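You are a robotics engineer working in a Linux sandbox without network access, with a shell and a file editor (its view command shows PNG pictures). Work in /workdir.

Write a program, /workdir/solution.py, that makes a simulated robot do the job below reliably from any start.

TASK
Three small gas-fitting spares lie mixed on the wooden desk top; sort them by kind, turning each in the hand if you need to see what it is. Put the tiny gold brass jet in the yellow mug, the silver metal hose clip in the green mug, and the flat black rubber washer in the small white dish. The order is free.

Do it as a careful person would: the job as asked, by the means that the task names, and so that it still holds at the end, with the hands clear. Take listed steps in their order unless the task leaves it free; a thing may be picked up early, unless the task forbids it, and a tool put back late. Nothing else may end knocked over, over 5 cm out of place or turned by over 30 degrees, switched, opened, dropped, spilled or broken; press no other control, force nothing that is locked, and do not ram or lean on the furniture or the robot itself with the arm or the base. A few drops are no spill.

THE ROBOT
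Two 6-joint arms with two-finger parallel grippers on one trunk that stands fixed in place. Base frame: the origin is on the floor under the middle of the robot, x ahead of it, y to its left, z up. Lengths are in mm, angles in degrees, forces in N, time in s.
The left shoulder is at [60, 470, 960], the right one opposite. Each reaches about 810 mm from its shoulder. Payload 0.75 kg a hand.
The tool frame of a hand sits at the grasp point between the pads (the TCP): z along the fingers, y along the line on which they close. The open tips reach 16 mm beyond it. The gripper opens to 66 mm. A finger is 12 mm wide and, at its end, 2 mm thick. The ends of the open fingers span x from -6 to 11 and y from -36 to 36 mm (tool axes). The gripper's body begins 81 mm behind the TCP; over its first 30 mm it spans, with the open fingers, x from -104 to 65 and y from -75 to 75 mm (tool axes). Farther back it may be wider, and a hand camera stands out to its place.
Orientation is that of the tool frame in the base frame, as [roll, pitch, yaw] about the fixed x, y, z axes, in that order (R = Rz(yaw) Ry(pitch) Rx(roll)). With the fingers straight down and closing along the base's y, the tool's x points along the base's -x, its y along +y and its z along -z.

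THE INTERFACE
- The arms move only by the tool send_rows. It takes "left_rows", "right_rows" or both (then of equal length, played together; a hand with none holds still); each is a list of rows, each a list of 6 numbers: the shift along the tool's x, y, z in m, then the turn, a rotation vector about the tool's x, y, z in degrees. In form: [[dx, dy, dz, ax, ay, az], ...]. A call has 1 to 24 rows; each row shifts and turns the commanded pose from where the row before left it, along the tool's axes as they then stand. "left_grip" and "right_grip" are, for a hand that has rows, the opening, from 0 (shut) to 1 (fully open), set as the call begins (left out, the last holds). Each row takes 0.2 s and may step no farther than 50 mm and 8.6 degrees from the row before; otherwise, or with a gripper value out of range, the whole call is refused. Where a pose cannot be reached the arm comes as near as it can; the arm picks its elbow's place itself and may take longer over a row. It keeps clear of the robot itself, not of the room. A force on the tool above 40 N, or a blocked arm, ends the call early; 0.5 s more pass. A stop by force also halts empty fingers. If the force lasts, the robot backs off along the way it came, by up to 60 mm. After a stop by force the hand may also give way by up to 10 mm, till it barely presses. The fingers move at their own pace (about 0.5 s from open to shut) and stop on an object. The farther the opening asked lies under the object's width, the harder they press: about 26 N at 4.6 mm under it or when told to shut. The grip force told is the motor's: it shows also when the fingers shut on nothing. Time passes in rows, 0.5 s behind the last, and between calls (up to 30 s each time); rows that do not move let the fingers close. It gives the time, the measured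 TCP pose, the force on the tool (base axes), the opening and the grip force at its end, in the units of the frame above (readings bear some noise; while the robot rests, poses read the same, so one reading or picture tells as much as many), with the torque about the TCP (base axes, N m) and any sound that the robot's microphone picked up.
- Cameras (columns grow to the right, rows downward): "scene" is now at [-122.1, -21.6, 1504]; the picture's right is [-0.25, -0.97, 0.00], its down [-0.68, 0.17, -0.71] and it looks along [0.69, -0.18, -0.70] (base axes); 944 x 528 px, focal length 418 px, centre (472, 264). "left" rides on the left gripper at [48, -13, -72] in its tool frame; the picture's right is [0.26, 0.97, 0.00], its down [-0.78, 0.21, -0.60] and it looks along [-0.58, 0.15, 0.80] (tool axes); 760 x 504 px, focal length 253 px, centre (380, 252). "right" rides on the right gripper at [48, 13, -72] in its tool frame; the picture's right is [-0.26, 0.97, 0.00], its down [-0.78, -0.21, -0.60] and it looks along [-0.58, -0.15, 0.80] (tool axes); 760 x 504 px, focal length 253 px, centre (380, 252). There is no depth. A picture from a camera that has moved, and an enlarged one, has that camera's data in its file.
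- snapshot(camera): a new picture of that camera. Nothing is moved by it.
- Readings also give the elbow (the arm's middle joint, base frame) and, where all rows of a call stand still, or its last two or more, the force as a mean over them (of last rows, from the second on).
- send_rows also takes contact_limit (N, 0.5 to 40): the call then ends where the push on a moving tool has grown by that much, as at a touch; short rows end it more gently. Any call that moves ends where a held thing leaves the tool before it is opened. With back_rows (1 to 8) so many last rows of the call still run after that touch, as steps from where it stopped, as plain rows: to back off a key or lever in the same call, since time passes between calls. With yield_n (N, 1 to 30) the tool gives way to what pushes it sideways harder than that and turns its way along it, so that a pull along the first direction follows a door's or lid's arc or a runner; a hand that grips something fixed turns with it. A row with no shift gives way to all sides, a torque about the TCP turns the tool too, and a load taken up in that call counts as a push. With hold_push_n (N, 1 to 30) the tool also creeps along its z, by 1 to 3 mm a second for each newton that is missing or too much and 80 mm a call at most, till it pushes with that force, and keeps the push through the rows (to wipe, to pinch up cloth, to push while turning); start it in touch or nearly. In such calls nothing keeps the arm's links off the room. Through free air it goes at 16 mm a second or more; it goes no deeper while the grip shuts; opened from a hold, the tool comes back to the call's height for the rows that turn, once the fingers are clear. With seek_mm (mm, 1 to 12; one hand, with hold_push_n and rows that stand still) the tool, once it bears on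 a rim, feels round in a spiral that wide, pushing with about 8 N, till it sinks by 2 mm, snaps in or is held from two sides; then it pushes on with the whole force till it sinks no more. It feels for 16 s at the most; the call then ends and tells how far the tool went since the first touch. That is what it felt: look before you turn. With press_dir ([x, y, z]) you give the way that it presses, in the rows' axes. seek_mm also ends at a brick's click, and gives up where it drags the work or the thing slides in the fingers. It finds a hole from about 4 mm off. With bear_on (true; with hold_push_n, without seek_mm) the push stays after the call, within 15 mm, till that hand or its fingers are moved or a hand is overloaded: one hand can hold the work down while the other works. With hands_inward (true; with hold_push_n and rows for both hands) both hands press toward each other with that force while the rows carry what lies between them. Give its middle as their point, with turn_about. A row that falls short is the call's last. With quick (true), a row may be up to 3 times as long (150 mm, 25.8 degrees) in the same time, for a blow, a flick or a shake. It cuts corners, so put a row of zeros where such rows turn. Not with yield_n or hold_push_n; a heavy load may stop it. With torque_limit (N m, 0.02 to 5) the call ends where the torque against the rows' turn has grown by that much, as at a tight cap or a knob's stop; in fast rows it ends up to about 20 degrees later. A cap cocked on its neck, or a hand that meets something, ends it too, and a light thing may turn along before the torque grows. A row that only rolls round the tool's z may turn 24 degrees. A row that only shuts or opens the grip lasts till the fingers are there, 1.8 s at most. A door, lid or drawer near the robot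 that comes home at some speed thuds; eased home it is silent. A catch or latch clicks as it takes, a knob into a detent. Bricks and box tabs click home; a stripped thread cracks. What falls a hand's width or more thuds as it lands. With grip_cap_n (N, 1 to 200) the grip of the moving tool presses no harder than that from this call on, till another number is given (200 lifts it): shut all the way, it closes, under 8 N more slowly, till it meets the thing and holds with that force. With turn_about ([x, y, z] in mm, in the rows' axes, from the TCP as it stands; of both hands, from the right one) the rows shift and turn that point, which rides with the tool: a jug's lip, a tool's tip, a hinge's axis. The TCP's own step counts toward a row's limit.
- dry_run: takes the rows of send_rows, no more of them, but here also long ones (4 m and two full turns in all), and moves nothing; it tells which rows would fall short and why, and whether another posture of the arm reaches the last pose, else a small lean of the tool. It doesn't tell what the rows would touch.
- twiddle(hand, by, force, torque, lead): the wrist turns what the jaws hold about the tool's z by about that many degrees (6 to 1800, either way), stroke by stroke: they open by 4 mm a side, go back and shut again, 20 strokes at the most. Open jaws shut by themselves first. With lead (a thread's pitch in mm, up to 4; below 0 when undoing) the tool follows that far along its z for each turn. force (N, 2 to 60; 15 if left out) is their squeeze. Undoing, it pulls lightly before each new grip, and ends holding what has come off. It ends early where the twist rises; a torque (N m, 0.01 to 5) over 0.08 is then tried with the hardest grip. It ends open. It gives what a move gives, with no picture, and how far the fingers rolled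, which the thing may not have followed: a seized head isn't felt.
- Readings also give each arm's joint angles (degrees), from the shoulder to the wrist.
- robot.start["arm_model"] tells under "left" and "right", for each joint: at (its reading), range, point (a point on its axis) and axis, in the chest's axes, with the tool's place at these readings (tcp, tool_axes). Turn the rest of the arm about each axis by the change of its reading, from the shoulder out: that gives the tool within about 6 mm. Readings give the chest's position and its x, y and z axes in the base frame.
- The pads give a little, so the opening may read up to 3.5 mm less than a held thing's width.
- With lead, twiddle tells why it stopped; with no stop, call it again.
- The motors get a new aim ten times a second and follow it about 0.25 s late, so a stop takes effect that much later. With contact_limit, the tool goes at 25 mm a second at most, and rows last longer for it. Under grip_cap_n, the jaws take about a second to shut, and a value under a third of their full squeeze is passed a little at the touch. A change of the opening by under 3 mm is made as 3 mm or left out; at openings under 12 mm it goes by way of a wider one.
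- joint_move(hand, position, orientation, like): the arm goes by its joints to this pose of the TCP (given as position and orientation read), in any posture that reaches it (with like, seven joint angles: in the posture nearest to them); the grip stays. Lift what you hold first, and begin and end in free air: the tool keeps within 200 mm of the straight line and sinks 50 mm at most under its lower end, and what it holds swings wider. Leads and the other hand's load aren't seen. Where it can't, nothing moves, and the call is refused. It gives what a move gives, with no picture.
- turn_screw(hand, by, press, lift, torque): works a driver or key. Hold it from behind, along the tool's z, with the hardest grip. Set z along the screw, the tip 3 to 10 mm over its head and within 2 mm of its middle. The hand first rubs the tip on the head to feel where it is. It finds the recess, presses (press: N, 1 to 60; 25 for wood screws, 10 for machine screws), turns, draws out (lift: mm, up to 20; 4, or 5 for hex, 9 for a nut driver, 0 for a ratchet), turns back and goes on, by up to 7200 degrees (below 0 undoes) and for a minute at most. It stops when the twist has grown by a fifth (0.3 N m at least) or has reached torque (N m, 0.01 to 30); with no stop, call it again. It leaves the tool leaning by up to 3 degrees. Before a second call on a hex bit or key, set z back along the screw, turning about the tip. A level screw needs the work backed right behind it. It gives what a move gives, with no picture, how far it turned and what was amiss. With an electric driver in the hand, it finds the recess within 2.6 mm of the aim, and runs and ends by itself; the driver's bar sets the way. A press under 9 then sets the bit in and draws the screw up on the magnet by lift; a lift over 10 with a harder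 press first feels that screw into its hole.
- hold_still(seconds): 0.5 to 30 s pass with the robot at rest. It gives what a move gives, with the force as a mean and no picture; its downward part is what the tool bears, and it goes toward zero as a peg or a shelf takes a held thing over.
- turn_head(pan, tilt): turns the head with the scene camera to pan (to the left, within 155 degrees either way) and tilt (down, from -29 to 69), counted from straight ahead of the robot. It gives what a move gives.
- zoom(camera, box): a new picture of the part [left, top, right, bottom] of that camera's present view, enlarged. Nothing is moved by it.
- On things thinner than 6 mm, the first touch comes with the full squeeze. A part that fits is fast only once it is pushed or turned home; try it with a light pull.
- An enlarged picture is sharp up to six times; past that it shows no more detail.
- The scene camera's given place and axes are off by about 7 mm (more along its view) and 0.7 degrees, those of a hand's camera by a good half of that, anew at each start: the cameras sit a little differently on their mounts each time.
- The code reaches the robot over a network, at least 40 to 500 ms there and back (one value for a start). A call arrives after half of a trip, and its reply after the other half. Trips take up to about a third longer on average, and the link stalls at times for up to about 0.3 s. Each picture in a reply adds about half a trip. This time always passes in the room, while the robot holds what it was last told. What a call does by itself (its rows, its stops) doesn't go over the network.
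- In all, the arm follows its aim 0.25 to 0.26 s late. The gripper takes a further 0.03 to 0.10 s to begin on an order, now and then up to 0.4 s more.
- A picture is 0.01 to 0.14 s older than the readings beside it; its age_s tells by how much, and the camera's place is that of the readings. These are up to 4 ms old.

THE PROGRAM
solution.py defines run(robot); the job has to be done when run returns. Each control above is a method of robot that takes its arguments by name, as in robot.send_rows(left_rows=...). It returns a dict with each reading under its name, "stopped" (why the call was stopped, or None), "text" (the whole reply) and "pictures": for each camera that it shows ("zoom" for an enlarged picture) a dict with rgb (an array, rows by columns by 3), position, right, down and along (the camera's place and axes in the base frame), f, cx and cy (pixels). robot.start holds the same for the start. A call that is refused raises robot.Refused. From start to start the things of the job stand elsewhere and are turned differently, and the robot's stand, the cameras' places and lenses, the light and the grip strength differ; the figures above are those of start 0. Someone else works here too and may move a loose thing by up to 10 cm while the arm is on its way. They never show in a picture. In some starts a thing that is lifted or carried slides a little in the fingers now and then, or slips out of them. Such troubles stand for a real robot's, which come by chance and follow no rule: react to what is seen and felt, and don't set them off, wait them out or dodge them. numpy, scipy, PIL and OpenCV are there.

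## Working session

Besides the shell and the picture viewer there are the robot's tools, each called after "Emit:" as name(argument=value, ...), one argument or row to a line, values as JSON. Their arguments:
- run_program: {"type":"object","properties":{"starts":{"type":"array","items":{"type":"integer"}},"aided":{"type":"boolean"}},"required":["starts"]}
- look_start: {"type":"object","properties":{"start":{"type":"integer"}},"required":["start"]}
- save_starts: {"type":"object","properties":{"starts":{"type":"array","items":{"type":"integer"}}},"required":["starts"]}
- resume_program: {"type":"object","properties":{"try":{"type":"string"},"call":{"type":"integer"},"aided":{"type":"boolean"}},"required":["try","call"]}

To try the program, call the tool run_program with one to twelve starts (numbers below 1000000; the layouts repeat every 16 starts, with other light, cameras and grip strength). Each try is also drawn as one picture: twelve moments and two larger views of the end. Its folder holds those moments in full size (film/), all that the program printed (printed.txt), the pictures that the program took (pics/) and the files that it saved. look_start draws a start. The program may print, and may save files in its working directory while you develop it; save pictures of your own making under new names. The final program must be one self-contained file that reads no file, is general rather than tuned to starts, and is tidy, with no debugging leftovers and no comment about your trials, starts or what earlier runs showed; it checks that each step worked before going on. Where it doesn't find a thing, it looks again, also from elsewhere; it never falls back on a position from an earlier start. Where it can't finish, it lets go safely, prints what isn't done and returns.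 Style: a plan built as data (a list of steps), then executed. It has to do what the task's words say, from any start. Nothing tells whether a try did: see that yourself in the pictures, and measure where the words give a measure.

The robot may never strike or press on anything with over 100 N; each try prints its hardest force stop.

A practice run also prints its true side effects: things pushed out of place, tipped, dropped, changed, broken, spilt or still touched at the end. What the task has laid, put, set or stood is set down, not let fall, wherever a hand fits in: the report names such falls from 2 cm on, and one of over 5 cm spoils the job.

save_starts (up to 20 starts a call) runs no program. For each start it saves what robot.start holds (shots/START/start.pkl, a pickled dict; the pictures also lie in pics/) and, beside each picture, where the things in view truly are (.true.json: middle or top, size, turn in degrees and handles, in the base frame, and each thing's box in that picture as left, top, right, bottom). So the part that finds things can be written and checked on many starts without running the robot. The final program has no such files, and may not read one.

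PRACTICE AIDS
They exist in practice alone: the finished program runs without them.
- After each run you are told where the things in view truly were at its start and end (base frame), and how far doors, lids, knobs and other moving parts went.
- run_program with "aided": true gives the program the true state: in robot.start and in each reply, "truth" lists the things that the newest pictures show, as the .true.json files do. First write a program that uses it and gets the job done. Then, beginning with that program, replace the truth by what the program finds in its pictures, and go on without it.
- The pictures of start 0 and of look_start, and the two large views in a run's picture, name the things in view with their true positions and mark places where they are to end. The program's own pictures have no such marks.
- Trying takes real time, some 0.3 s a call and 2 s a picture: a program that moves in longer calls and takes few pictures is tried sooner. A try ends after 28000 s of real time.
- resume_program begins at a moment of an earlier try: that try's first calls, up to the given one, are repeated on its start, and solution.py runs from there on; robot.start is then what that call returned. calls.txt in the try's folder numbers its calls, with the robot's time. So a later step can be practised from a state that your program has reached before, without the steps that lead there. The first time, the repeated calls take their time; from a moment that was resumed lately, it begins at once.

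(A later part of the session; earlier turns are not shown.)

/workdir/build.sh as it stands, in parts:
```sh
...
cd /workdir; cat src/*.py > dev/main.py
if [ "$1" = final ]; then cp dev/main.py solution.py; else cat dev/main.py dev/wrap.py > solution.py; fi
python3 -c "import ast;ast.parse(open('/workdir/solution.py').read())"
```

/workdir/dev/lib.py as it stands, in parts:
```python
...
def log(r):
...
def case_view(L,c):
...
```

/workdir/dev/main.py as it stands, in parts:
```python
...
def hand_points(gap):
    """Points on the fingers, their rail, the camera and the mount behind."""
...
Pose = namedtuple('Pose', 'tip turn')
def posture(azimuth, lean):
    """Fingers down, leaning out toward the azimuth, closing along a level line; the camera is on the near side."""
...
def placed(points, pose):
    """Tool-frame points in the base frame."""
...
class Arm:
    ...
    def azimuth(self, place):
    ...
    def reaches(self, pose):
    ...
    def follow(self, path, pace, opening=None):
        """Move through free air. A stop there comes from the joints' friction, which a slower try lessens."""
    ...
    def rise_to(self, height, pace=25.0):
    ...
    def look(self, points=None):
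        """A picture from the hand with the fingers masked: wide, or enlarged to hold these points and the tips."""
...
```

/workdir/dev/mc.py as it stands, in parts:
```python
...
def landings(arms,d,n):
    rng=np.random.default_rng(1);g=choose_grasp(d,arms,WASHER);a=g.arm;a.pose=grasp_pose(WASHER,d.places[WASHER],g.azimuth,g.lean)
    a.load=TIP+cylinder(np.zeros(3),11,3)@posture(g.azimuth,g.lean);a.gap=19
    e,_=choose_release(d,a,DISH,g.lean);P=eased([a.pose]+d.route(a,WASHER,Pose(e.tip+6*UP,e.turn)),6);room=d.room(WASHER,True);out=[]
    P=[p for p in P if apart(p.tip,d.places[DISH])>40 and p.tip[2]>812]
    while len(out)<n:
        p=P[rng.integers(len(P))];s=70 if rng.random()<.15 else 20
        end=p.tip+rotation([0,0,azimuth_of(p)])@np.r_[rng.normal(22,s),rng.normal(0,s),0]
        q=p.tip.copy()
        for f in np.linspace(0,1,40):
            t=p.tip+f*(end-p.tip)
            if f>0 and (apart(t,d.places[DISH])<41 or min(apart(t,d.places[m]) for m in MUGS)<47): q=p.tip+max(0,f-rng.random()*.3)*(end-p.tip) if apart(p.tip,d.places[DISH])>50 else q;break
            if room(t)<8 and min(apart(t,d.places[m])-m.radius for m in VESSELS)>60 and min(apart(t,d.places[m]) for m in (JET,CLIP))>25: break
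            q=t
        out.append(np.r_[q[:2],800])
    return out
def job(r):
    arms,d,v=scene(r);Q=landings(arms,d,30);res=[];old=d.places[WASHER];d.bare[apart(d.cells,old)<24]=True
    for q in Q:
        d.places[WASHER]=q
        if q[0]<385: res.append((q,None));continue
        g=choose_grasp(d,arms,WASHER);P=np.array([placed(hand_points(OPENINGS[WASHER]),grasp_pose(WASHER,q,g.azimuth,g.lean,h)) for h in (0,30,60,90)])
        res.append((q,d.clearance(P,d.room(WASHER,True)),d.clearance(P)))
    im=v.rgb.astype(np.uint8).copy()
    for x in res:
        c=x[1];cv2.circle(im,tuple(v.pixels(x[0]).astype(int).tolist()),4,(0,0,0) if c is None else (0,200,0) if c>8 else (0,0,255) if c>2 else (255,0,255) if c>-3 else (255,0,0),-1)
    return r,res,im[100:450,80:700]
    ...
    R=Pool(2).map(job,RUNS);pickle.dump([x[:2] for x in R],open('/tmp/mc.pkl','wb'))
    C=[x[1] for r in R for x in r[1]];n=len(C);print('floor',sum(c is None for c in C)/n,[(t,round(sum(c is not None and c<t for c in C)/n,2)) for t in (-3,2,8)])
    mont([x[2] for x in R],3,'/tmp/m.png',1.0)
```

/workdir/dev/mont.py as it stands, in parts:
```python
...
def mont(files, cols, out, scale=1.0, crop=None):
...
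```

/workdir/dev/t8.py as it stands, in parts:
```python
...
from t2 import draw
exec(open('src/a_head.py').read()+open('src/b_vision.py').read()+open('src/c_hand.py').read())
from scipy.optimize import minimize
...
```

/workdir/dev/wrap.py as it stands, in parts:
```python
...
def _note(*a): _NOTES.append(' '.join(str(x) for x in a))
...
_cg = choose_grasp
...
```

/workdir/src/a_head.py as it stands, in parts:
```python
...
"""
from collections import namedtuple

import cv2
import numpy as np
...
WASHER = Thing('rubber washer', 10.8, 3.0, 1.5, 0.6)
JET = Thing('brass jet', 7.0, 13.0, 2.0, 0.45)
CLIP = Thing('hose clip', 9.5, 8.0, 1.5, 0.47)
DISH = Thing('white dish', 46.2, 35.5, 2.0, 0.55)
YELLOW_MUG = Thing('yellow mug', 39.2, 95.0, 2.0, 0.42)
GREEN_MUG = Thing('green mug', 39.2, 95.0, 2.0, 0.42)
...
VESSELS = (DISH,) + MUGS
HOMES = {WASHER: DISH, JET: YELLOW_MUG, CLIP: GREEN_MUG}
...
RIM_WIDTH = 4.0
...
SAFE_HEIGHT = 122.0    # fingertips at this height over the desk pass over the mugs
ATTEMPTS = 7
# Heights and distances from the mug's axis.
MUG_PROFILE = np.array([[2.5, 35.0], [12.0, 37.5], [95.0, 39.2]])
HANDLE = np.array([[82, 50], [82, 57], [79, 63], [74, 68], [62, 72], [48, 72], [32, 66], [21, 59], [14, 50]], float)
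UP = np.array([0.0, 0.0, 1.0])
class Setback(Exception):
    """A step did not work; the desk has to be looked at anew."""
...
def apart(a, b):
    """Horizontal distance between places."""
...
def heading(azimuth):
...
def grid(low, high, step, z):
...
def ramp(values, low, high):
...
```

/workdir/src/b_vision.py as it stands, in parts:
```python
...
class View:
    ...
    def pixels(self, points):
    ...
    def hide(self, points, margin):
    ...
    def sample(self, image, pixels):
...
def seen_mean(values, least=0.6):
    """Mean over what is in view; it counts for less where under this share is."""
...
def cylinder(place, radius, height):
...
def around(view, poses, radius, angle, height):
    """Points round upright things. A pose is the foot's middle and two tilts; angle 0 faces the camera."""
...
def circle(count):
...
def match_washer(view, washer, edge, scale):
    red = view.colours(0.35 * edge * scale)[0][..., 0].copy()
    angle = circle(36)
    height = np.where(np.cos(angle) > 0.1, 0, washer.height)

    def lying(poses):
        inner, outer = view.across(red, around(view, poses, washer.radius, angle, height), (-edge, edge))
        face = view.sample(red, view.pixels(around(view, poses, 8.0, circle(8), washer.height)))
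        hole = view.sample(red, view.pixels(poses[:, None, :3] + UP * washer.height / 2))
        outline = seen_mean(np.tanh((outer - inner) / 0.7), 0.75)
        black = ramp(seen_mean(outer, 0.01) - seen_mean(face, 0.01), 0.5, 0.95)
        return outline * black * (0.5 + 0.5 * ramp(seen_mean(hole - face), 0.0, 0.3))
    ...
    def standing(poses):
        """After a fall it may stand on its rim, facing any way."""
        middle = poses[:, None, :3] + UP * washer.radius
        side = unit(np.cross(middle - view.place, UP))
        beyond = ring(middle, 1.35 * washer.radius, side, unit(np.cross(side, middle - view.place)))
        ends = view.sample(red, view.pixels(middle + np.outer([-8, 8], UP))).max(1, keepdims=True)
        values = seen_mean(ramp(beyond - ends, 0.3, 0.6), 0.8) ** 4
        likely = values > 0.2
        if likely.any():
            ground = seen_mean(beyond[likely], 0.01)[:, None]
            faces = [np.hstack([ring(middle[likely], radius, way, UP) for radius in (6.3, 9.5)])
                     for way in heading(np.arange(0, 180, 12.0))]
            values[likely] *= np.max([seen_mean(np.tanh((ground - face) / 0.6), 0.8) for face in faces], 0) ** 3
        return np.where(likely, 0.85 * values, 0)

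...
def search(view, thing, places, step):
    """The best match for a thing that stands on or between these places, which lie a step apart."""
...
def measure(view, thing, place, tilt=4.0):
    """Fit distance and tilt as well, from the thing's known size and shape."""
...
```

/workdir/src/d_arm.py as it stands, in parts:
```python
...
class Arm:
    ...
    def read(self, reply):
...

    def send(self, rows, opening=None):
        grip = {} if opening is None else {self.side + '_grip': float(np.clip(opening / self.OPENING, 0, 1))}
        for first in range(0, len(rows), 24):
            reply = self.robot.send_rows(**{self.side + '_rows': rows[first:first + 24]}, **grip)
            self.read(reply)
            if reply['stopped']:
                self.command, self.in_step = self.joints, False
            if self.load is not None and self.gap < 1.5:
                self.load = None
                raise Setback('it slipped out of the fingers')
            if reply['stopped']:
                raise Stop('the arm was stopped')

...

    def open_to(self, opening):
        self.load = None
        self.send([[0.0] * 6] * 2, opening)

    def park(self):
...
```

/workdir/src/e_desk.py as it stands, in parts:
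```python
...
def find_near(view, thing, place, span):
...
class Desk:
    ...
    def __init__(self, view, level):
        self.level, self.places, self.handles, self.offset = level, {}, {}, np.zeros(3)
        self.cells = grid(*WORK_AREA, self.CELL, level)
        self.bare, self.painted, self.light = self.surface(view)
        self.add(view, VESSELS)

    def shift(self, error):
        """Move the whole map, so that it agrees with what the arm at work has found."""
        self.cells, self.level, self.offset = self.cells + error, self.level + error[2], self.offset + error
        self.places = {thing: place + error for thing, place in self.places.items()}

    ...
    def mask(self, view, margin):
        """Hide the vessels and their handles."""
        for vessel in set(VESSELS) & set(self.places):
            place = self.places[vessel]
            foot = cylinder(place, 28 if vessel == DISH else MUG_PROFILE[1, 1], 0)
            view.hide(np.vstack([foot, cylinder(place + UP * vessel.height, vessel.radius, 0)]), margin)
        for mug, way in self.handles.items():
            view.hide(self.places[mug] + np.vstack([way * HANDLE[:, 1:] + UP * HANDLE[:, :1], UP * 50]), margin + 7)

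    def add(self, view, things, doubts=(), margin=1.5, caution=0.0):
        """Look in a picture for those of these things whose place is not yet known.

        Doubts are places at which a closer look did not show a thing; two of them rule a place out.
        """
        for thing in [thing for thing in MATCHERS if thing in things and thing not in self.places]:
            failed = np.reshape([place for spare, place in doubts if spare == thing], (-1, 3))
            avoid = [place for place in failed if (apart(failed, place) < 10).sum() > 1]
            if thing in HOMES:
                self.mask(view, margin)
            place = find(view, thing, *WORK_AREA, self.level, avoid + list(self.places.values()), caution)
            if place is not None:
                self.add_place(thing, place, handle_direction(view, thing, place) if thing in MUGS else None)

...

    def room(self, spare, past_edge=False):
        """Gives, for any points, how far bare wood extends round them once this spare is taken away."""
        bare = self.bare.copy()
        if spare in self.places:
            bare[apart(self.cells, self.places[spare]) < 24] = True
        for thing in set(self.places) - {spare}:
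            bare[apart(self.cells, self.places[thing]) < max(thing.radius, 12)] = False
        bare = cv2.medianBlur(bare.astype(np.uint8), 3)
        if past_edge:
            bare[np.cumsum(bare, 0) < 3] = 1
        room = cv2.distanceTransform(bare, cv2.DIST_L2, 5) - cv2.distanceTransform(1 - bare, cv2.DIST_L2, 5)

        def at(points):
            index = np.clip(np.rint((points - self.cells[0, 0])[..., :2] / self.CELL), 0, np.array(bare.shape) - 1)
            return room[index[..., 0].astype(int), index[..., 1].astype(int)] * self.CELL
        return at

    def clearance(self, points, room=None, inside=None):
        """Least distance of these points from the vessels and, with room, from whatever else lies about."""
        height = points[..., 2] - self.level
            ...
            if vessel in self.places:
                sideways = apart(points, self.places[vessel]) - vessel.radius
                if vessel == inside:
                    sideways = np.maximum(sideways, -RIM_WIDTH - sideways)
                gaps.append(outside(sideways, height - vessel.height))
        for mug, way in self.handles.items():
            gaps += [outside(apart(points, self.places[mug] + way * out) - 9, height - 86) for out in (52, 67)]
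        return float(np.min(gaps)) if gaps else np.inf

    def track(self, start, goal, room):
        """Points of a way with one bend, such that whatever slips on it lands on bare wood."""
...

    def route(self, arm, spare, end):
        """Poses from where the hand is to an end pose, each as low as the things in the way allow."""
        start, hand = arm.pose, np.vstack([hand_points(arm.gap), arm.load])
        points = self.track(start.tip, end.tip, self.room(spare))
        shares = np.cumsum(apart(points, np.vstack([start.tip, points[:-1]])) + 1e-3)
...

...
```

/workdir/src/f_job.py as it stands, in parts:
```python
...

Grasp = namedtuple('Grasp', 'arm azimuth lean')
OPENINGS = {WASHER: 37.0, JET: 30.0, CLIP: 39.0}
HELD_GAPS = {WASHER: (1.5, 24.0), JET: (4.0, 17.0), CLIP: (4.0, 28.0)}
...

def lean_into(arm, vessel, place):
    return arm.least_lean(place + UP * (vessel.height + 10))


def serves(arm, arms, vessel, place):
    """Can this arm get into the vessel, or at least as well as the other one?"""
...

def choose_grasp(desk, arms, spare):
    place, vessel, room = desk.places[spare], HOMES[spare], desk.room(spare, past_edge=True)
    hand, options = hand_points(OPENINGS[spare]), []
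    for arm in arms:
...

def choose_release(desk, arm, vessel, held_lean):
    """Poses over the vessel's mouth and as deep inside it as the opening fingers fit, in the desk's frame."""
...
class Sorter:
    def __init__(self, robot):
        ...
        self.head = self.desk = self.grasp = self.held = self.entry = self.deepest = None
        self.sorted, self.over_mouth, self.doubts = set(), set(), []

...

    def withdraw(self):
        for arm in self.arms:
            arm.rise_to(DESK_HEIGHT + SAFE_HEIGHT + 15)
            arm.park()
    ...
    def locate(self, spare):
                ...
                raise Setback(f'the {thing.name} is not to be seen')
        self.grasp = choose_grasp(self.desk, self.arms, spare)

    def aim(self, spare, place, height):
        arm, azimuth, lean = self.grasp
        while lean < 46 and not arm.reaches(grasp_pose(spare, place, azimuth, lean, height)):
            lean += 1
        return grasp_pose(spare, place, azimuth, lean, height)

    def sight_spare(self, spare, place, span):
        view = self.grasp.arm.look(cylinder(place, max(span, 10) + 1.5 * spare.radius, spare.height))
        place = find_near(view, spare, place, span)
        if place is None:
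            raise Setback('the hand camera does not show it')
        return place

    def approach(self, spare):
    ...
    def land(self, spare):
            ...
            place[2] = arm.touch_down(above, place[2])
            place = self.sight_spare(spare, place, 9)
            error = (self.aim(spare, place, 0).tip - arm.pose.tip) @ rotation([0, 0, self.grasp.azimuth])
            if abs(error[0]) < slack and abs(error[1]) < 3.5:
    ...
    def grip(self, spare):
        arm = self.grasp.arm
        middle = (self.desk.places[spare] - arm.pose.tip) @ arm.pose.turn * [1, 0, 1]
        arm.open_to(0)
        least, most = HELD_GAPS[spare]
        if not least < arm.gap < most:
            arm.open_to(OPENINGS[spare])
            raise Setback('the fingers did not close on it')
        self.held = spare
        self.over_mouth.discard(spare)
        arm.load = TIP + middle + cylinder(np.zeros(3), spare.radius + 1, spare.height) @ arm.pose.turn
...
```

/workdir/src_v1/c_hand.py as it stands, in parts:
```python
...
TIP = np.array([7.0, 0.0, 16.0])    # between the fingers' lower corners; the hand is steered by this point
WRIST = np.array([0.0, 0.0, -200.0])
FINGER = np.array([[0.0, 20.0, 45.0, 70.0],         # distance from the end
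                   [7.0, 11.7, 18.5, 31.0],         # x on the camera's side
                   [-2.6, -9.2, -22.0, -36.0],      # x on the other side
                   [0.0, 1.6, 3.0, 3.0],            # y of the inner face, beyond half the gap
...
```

View /tmp/m.png

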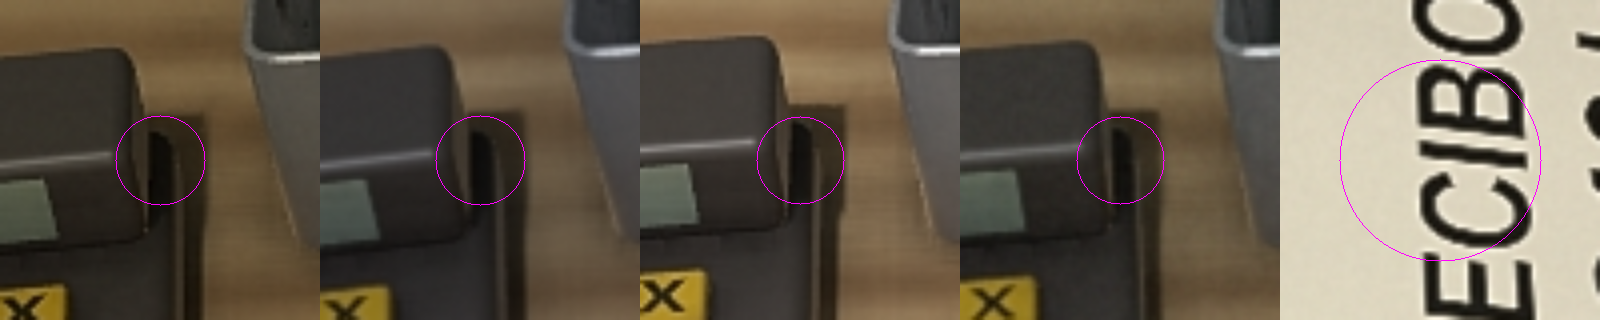

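```bash
cd /workdir && python3 - <<'EOF'
def sub(p,a,b):
    s=open(p).read();assert s.count(a)==1,(p,a,s.count(a));open(p,'w').write(s.replace(a,b))
p='src/b_vision.py'
sub(p,'''        values = seen_mean(ramp(beyond - ends, 0.3, 0.6), 0.8) ** 4
''','''        values = seen_mean(ramp(beyond - ends, 0.3, 0.6) * ramp(beyond - usual, -1.1, -0.6), 0.8) ** 4
''')
sub(p,'''    angle = circle(36)
    height =''','''    angle, usual = circle(36), np.nanmedian(red[::8, ::8])
    height =''')

# ---- arm
p='src/d_arm.py'
sub(p,'''    def send(self, rows, opening=None):
        grip = {} if opening is None else {self.side + '_grip': float(np.clip(opening / self.OPENING, 0, 1))}
''','''    def send(self, rows, opening=None, squeeze=FULL_SQUEEZE):
        grip = {} if opening is None else {self.side + '_grip': float(np.clip(opening / self.OPENING, 0, 1)),
                                           'grip_cap_n': squeeze}
''')
sub(p,"self.load is not None and self.gap < 1.5:","self.load is not None and self.gap < EMPTY_GAP:")
sub(p,'''    def open_to(self, opening):
        self.load = None
        self.send([[0.0] * 6] * 2, opening)
''','''    def open_to(self, opening, squeeze=FULL_SQUEEZE):
        self.load = None
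        self.send([[0.0] * 6] * 2, opening, squeeze)
''')
p='src/c_hand.py'
sub(p,"WRIST = np.array([0.0, 0.0, -200.0])\n","WRIST = np.array([0.0, 0.0, -200.0])\nEMPTY_GAP = 0.6\nFULL_SQUEEZE = 200.0\n")

# ---- desk
p='src/e_desk.py'
sub(p,'''                sideways = apart(points, self.places[vessel]) - vessel.radius
                if vessel == inside:
                    sideways = np.maximum(sideways, -RIM_WIDTH - sideways)
''','''                sideways = apart(points, self.places[vessel]) - vessel.radius
                if vessel == inside:
                    sideways = np.maximum(sideways, -RIM_WIDTH - sideways)
                else:
                    sideways += vessel.radius - np.interp(height, *PROFILES[vessel].T)
''')
sub(p,'''            place = self.places[vessel]
            foot = cylinder(place, 28 if vessel == DISH else MUG_PROFILE[1, 1], 0)
            view.hide(np.vstack([foot, cylinder(place + UP * vessel.height, vessel.radius, 0)]), margin)
''','''            rings = [cylinder(self.places[vessel] + UP * height, radius, 0) for height, radius in PROFILES[vessel]]
            view.hide(np.vstack(rings), margin)
''')
p='src/a_head.py'
sub(p,'''# Heights and distances from the mug's axis.
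MUG_PROFILE = np.array([[2.5, 35.0], [12.0, 37.5], [95.0, 39.2]])
''','''# Heights and distances from the vessel's axis.
MUG_PROFILE = np.array([[2.5, 35.0], [12.0, 37.5], [95.0, 39.2]])
PROFILES = {DISH: np.array([[0.0, 28.0], [15.0, 38.0], [35.5, 46.2]]), YELLOW_MUG: MUG_PROFILE, GREEN_MUG: MUG_PROFILE}
''')
EOF
./build.sh; cd dev;  python3 - <<'EOF'
from lib import *
import warnings;warnings.simplefilter('ignore')
L=log('014_start0')
for c in L['cases']:
    if c['call']>=489 and c['thing']=='rubber washer':
        v=case_view(L,c);t=time.time();s=search(v,WASHER,grid(c['low'],c['high']+.1,1.5,800).reshape(-1,3),1.5);print(c['call'],'%.2f'%c['match'],c['found'],'->','%.2f'%s.match,s.place,'%.1fs'%(time.time()-t))
# dish profile check
ims=[]
for r,i in (('012_start1',70),('012_start9',153),('014_start0',491),('012_start9',18)):
    L=log(r);c=[c for c in L['cases'] if c['call']==i][0];v=case_view(L,c);v.hidden[:]=0
    e=[np.r_[t['centre'][:2],800] for x in L['log'][:i+1] for t in x[2].get('truth',[]) if t['name']=='small dish'][-1]
    f=measure(v,DISH,search(v,DISH,grid(e-20,e+20,5,800).reshape(-1,3),5).place);im=v.rgb.astype(np.uint8).copy();pose=np.r_[f.place,np.degrees(f.axis[:2])][None]
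    for h,rad in PROFILES[DISH]:
        for p in v.pixels(around(v,pose,rad,circle(60),h))[0]: cv2.circle(im,tuple((p+.5).astype(int).tolist()),1,(255,0,255),-1)
    x,y=v.pixels(f.place+15*UP).astype(int);ims.append(np.pad(im,((200,200),(200,200),(0,0)))[y+50:y+350,x+30:x+370])
mont(ims,4,'/tmp/m.png',1.4)
EOF
python3 h1.py "rubber washer" 012_start{2,6} 013_start{12,13,15} | head -3
```

```text
489 0.58 [420.7  50.4 800. ] -> 0.82 [414.7  50.2 800. ] 0.9s
489 0.00 [ 411.3 -181.6  800. ] -> 0.00 [ 411.3 -181.6  800. ] 0.0s
490 0.07 [ 560.7 -203.4  800. ] -> 0.37 [ 524.8 -271.1  800. ] 0.4s
491 0.68 [420.5  51.2 800. ] -> 0.82 [414.1  49.8 800. ] 0.4s
493 0.58 [420.8  50.4 800. ] -> 0.82 [414.5  50.1 800. ] 0.1s
494 0.23 [417.2  42.  800. ] -> 0.82 [414.   44.4 800. ] 0.1s
head 16 true n 11 med 0.95 low: ['13s12#9 0.94', '13s12#7 0.95', '13s13#9 0.95', '13s13#7 0.95']
    false: ['12s2#7 0.41/0.96 [328 -46]', '13s13#7 0.41/0.95 [596 247]', '12s6#7 0.39/0.96 [ 533 -281]', '13s12#7 0.39/0.95 [ 527 -270]', '13s15#7 0.29/0.96 [694 114]']
    missed [] changed []
```

View /tmp/m.png

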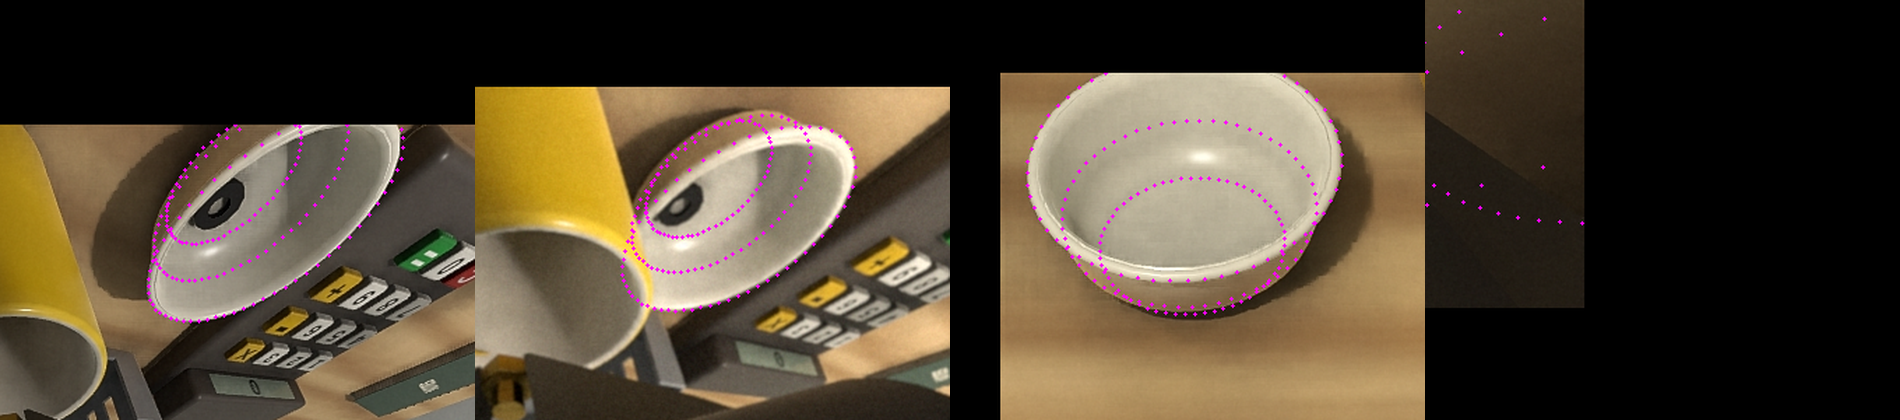

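```bash
cd /workdir && python3 - <<'EOF'
def sub(p,a,b):
    s=open(p).read();assert s.count(a)==1,(p,a,s.count(a));open(p,'w').write(s.replace(a,b))
p='src/e_desk.py'
sub(p,'''        self.add(view, VESSELS)

''','''        self.add(view, VESSELS)
        self.mask(view, 1.5)
        behind = view.sample(view.hidden.astype(np.float32), view.pixels(self.cells)) > 0
        self.behind = cv2.dilate(behind.astype(np.uint8), np.ones((3, 3), np.uint8)) > 0

''')
s=open(p).read();a=s.index('    def room(');b=s.index("        room = cv2.distanceTransform")
s=s[:a]+'''    def room(self, spare, for_hand=False):
        """Gives, for any points, how far bare wood extends round them once this spare is taken away.

        For the hand, the desk's edge is no limit, and the vessels are left to clearance, which knows their shape.
        """
        bare = self.bare | (self.behind & for_hand)
        if spare in self.places:
            bare[apart(self.cells, self.places[spare]) < 20] = True
        for thing in set(self.places) - {spare} - set(VESSELS if for_hand else ()):
            bare[apart(self.cells, self.places[thing]) < max(thing.radius, 12)] = False
        bare = cv2.medianBlur(bare.astype(np.uint8), 3)
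        if for_hand:
            bare[np.cumsum(bare, 0) < 3] = 1
'''+s[b:]
s=s.replace("Doubts are places at which a closer look did not show a thing; two of them rule a place out.","Doubts are places at which a closer look did not show a thing; three of them rule a place out.").replace("< 10).sum() > 1]","< 10).sum() > 2]")
a=s.index('    def route(');b=s.index("        points = self.track(")
s=s[:a]+'''    def route(self, arm, spare, start, end):
        """Poses between two, each as low as the things in the way allow."""
        hand = np.vstack([hand_points(arm.gap), arm.load])
'''+s[b:]
open(p,'w').write(s)
sub('src/a_head.py',"ATTEMPTS = 7","ATTEMPTS = 9")

p='src/f_job.py'
s=open(p).read();a=s.index("Grasp = namedtuple");b=s.index("def lean_into")
s=s[:a]+'''# The hand comes in along its fingers down to the knee's height, then straight down.
Grasp = namedtuple('Grasp', 'arm azimuth lean knee')
# gaps: the least and the greatest gap between fingers that hold the spare.
Handling = namedtuple('Handling', 'opening gaps squeeze pace')
HANDLING = {WASHER: Handling(37.0, (EMPTY_GAP, 24.0), 8.0, 32.0),
            JET: Handling(30.0, (4.0, 17.0), FULL_SQUEEZE, 24.0),
            CLIP: Handling(39.0, (4.0, 28.0), FULL_SQUEEZE, 24.0)}


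def retreat(grasp, height):
    return UP * height - np.tan(np.radians(grasp.lean)) * max(height - grasp.knee, 0) * heading(grasp.azimuth)


def grasp_pose(spare, place, grasp, height):
    """The pose that holds the spare in the middle of the pads' lowest part, or one on the way down to it."""
    short = 5 * max(0.0, 1 - grasp.lean / (40 if spare == WASHER else 65))
    return Pose(place - short * heading(grasp.azimuth) + retreat(grasp, height), posture(grasp.azimuth, grasp.lean))


'''+s[b:]
a=s.index("def choose_grasp");b=s.index("def choose_release")
s=s[:a]+'''def choose_grasp(desk, arms, spare, failed):
    """The roomiest easy way to take the spare, with a free view of it and unlike those that have failed."""
    place, vessel, room = desk.places[spare], HOMES[spare], desk.room(spare, for_hand=True)
    hand, options = hand_points(HANDLING[spare].opening), []
    for arm in arms:
        onward = 0.2 * lean_into(arm, vessel, desk.places[vessel])
        if not serves(arm, arms, vessel, desk.places[vessel]):
            onward += 16
        for swivel, lean, knee in product(range(-90, 91, 15), range(0, 44, 3), (60, 10)):
            grasp = Grasp(arm, arm.azimuth(place) + swivel, lean, knee)
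            poses = [grasp_pose(spare, place, grasp, height) for height in (0, 18, 38, 62, 90, SAFE_HEIGHT)]
            if all(arm.reaches(pose) for pose in poses):
                clearance = desk.clearance(np.array([placed(hand, pose) for pose in poses]), room)
                sight = desk.clearance(np.linspace(place, [placed(arm.lens.place, pose) for pose in poses[1:]], 12)[2:])
                repeats = sum(old.arm is arm and abs(old.azimuth - grasp.azimuth) < 10 for old in failed)
                cost = (0.4 * abs(lean - 8) + max(lean - 26, 0) + 0.08 * abs(swivel) + 0.05 * (60 - knee) + onward
                        + 2.5 * max(16 - clearance, 0) + 2.5 * max(2 - clearance, 0) + 3 * max(10 - sight, 0) + 10 * repeats)
                if clearance > -GREATEST_NUDGE:
                    options.append((cost, grasp))
    if not options:
        raise Setback('the hand does not get to it')
    return min(options, key=lambda option: option[0])[1]


'''+s[b:]
open(p,'w').write(s)
sub('src/a_head.py',"from collections import namedtuple\n","from collections import namedtuple\nfrom itertools import product\n")
sub('src/a_head.py',"ATTEMPTS = 9","GREATEST_NUDGE = 14.0  # how far the hand may shift a vessel to get at a spare\nATTEMPTS = 9")
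sub(p,"self.sorted, self.over_mouth, self.doubts = set(), set(), []","self.sorted, self.over_mouth, self.doubts, self.tries = set(), set(), [], []")
sub(p,'''        self.grasp = choose_grasp(self.desk, self.arms, spare)
''','''        place = self.desk.places[spare]
        failed = [grasp for spot, grasp in self.tries if apart(spot, place) < 8]
        self.grasp = choose_grasp(self.desk, self.arms, spare, failed)
        self.tries.append((place, self.grasp))
''')
sub(p,'''        arm, azimuth, lean = self.grasp
        while lean < 46 and not arm.reaches(grasp_pose(spare, place, azimuth, lean, height)):
            lean += 1
        return grasp_pose(spare, place, azimuth, lean, height)
''','''        grasp = self.grasp
        while grasp.lean < 46 and not grasp.arm.reaches(grasp_pose(spare, place, grasp, height)):
            grasp = grasp._replace(lean=grasp.lean + 1)
        return grasp_pose(spare, place, grasp, height)
''')
sub(p,'''        view = self.grasp.arm.look(cylinder(place, max(span, 10) + 1.5 * spare.radius, spare.height))
        place = find_near(view, spare, place, span)
        if place is None:
            raise Setback('the hand camera does not show it')
        return place
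''','''        view = self.grasp.arm.look(cylinder(place, max(span, 10) + 1.5 * spare.radius, spare.height))
        place = find_near(view, spare, place, span)
        if place is None:
            raise Setback('the hand camera does not show it')
        return place
''')
sub(p,'''            place = self.sight_spare(spare, place, 9)
            error =''','''            if self.desk.clearance(np.linspace(place, placed(arm.lens.place, arm.pose), 12)[2:]) > 8:
                place = self.sight_spare(spare, place, 9)
            error =''')
s=open(p).read().replace("OPENINGS[spare]","HANDLING[spare].opening");open(p,'w').write(s)
sub(p,'''        least, most = HELD_GAPS[spare]
''','''        least, most = HANDLING[spare].gaps
''')
sub(p,'''        self.held = spare
''','''        if HANDLING[spare].squeeze < FULL_SQUEEZE:
            arm.open_to(0, HANDLING[spare].squeeze)
        self.held = spare
''')
sub(p,'''        arm = self.grasp.arm
        path = self.desk.route(arm, spare, end)
        try:
            arm.rise_to(self.desk.level + 15, 8)
            arm.follow(path, 24)
''','''        arm, path = self.grasp.arm, self.way_up()
        try:
            arm.follow(path + self.desk.route(arm, spare, path[-1], end), HANDLING[spare].pace)
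''')
sub(p,'''    def withdraw(self):
        for arm in self.arms:
''','''    def way_up(self):
        """Poses from where the working hand is, back along the way it came down, to just over the dish's height."""
        tip, turn = self.grasp.arm.pose
        height = tip[2] - self.desk.level
        return [Pose(tip + retreat(self.grasp, max(stage, height)) - retreat(self.grasp, height), turn) for stage in (10, 40)]

    def withdraw(self):
        if self.grasp and self.grasp.arm.pose.tip[2] < self.desk.level + 30:
            self.grasp.arm.follow(self.way_up(), 12)
        for arm in self.arms:
''')
p='dev/wrap.py'
s=open(p).read();a=s.index("def choose_grasp");b=s.index("_cr = ")
s=s[:a]+'''def choose_grasp(desk, arms, spare, failed):
    g = _cg(desk, arms, spare, failed); P = np.array([placed(hand_points(HANDLING[spare].opening), grasp_pose(spare, desk.places[spare], g, h)) for h in (0, 18, 38, 62, 90)])
    _note('  GRASP', g.arm.side, 'swivel %.0f lean %.0f knee %d clear %.1f' % (g.azimuth - g.arm.azimuth(desk.places[spare]), g.lean, g.knee, desk.clearance(P, desk.room(spare, True))), 'handles', [int(np.degrees(np.arctan2(h[1], h[0]))) for h in desk.handles.values()]); return g
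'''+s[b:]
open(p,'w').write(s)
p='dev/mc.py'
s=open(p).read()
s=s.replace("choose_grasp(d,arms,WASHER)","choose_grasp(d,arms,WASHER,[])").replace("grasp_pose(WASHER,d.places[WASHER],g.azimuth,g.lean)","grasp_pose(WASHER,d.places[WASHER],g,0)").replace("d.route(a,WASHER,Pose","d.route(a,WASHER,a.pose,Pose").replace("OPENINGS[WASHER]","37").replace("grasp_pose(WASHER,q,g.azimuth,g.lean,h)) for h in (0,30,60,90)","grasp_pose(WASHER,q,g,h)) for h in (0,18,38,62,90)")
s=s.replace("        g=choose_grasp(d,arms,WASHER,[]);P=","        try: g=choose_grasp(d,arms,WASHER,[])\n        except Setback: res.append((q,-99,-99));continue\n        P=").replace("d.clearance(P)))","d.clearance(P),g.lean,g.knee))").replace("(255,0,255) if c>-3 else (255,0,0)","(255,0,255) if c>-5 else (255,0,0) if c>-50 else (255,255,0)").replace("(-3,2,8)","(-50,-5,2,8)")
s=s.replace("room=d.room(WASHER,True)","room=d.room(WASHER,True)").replace(" and min(apart(t,d.places[m])-m.radius for m in VESSELS)>60","")
open(p,'w').write(s)
EOF
./build.sh; cd dev; time python3 mc.py
```

```text
floor 0.006666666666666667 [(-50, 0.0), (-5, 0.04), (2, 0.22), (8, 0.34)]
real	1m22.875s
user	2m21.986s
sys	0m0.886s
```

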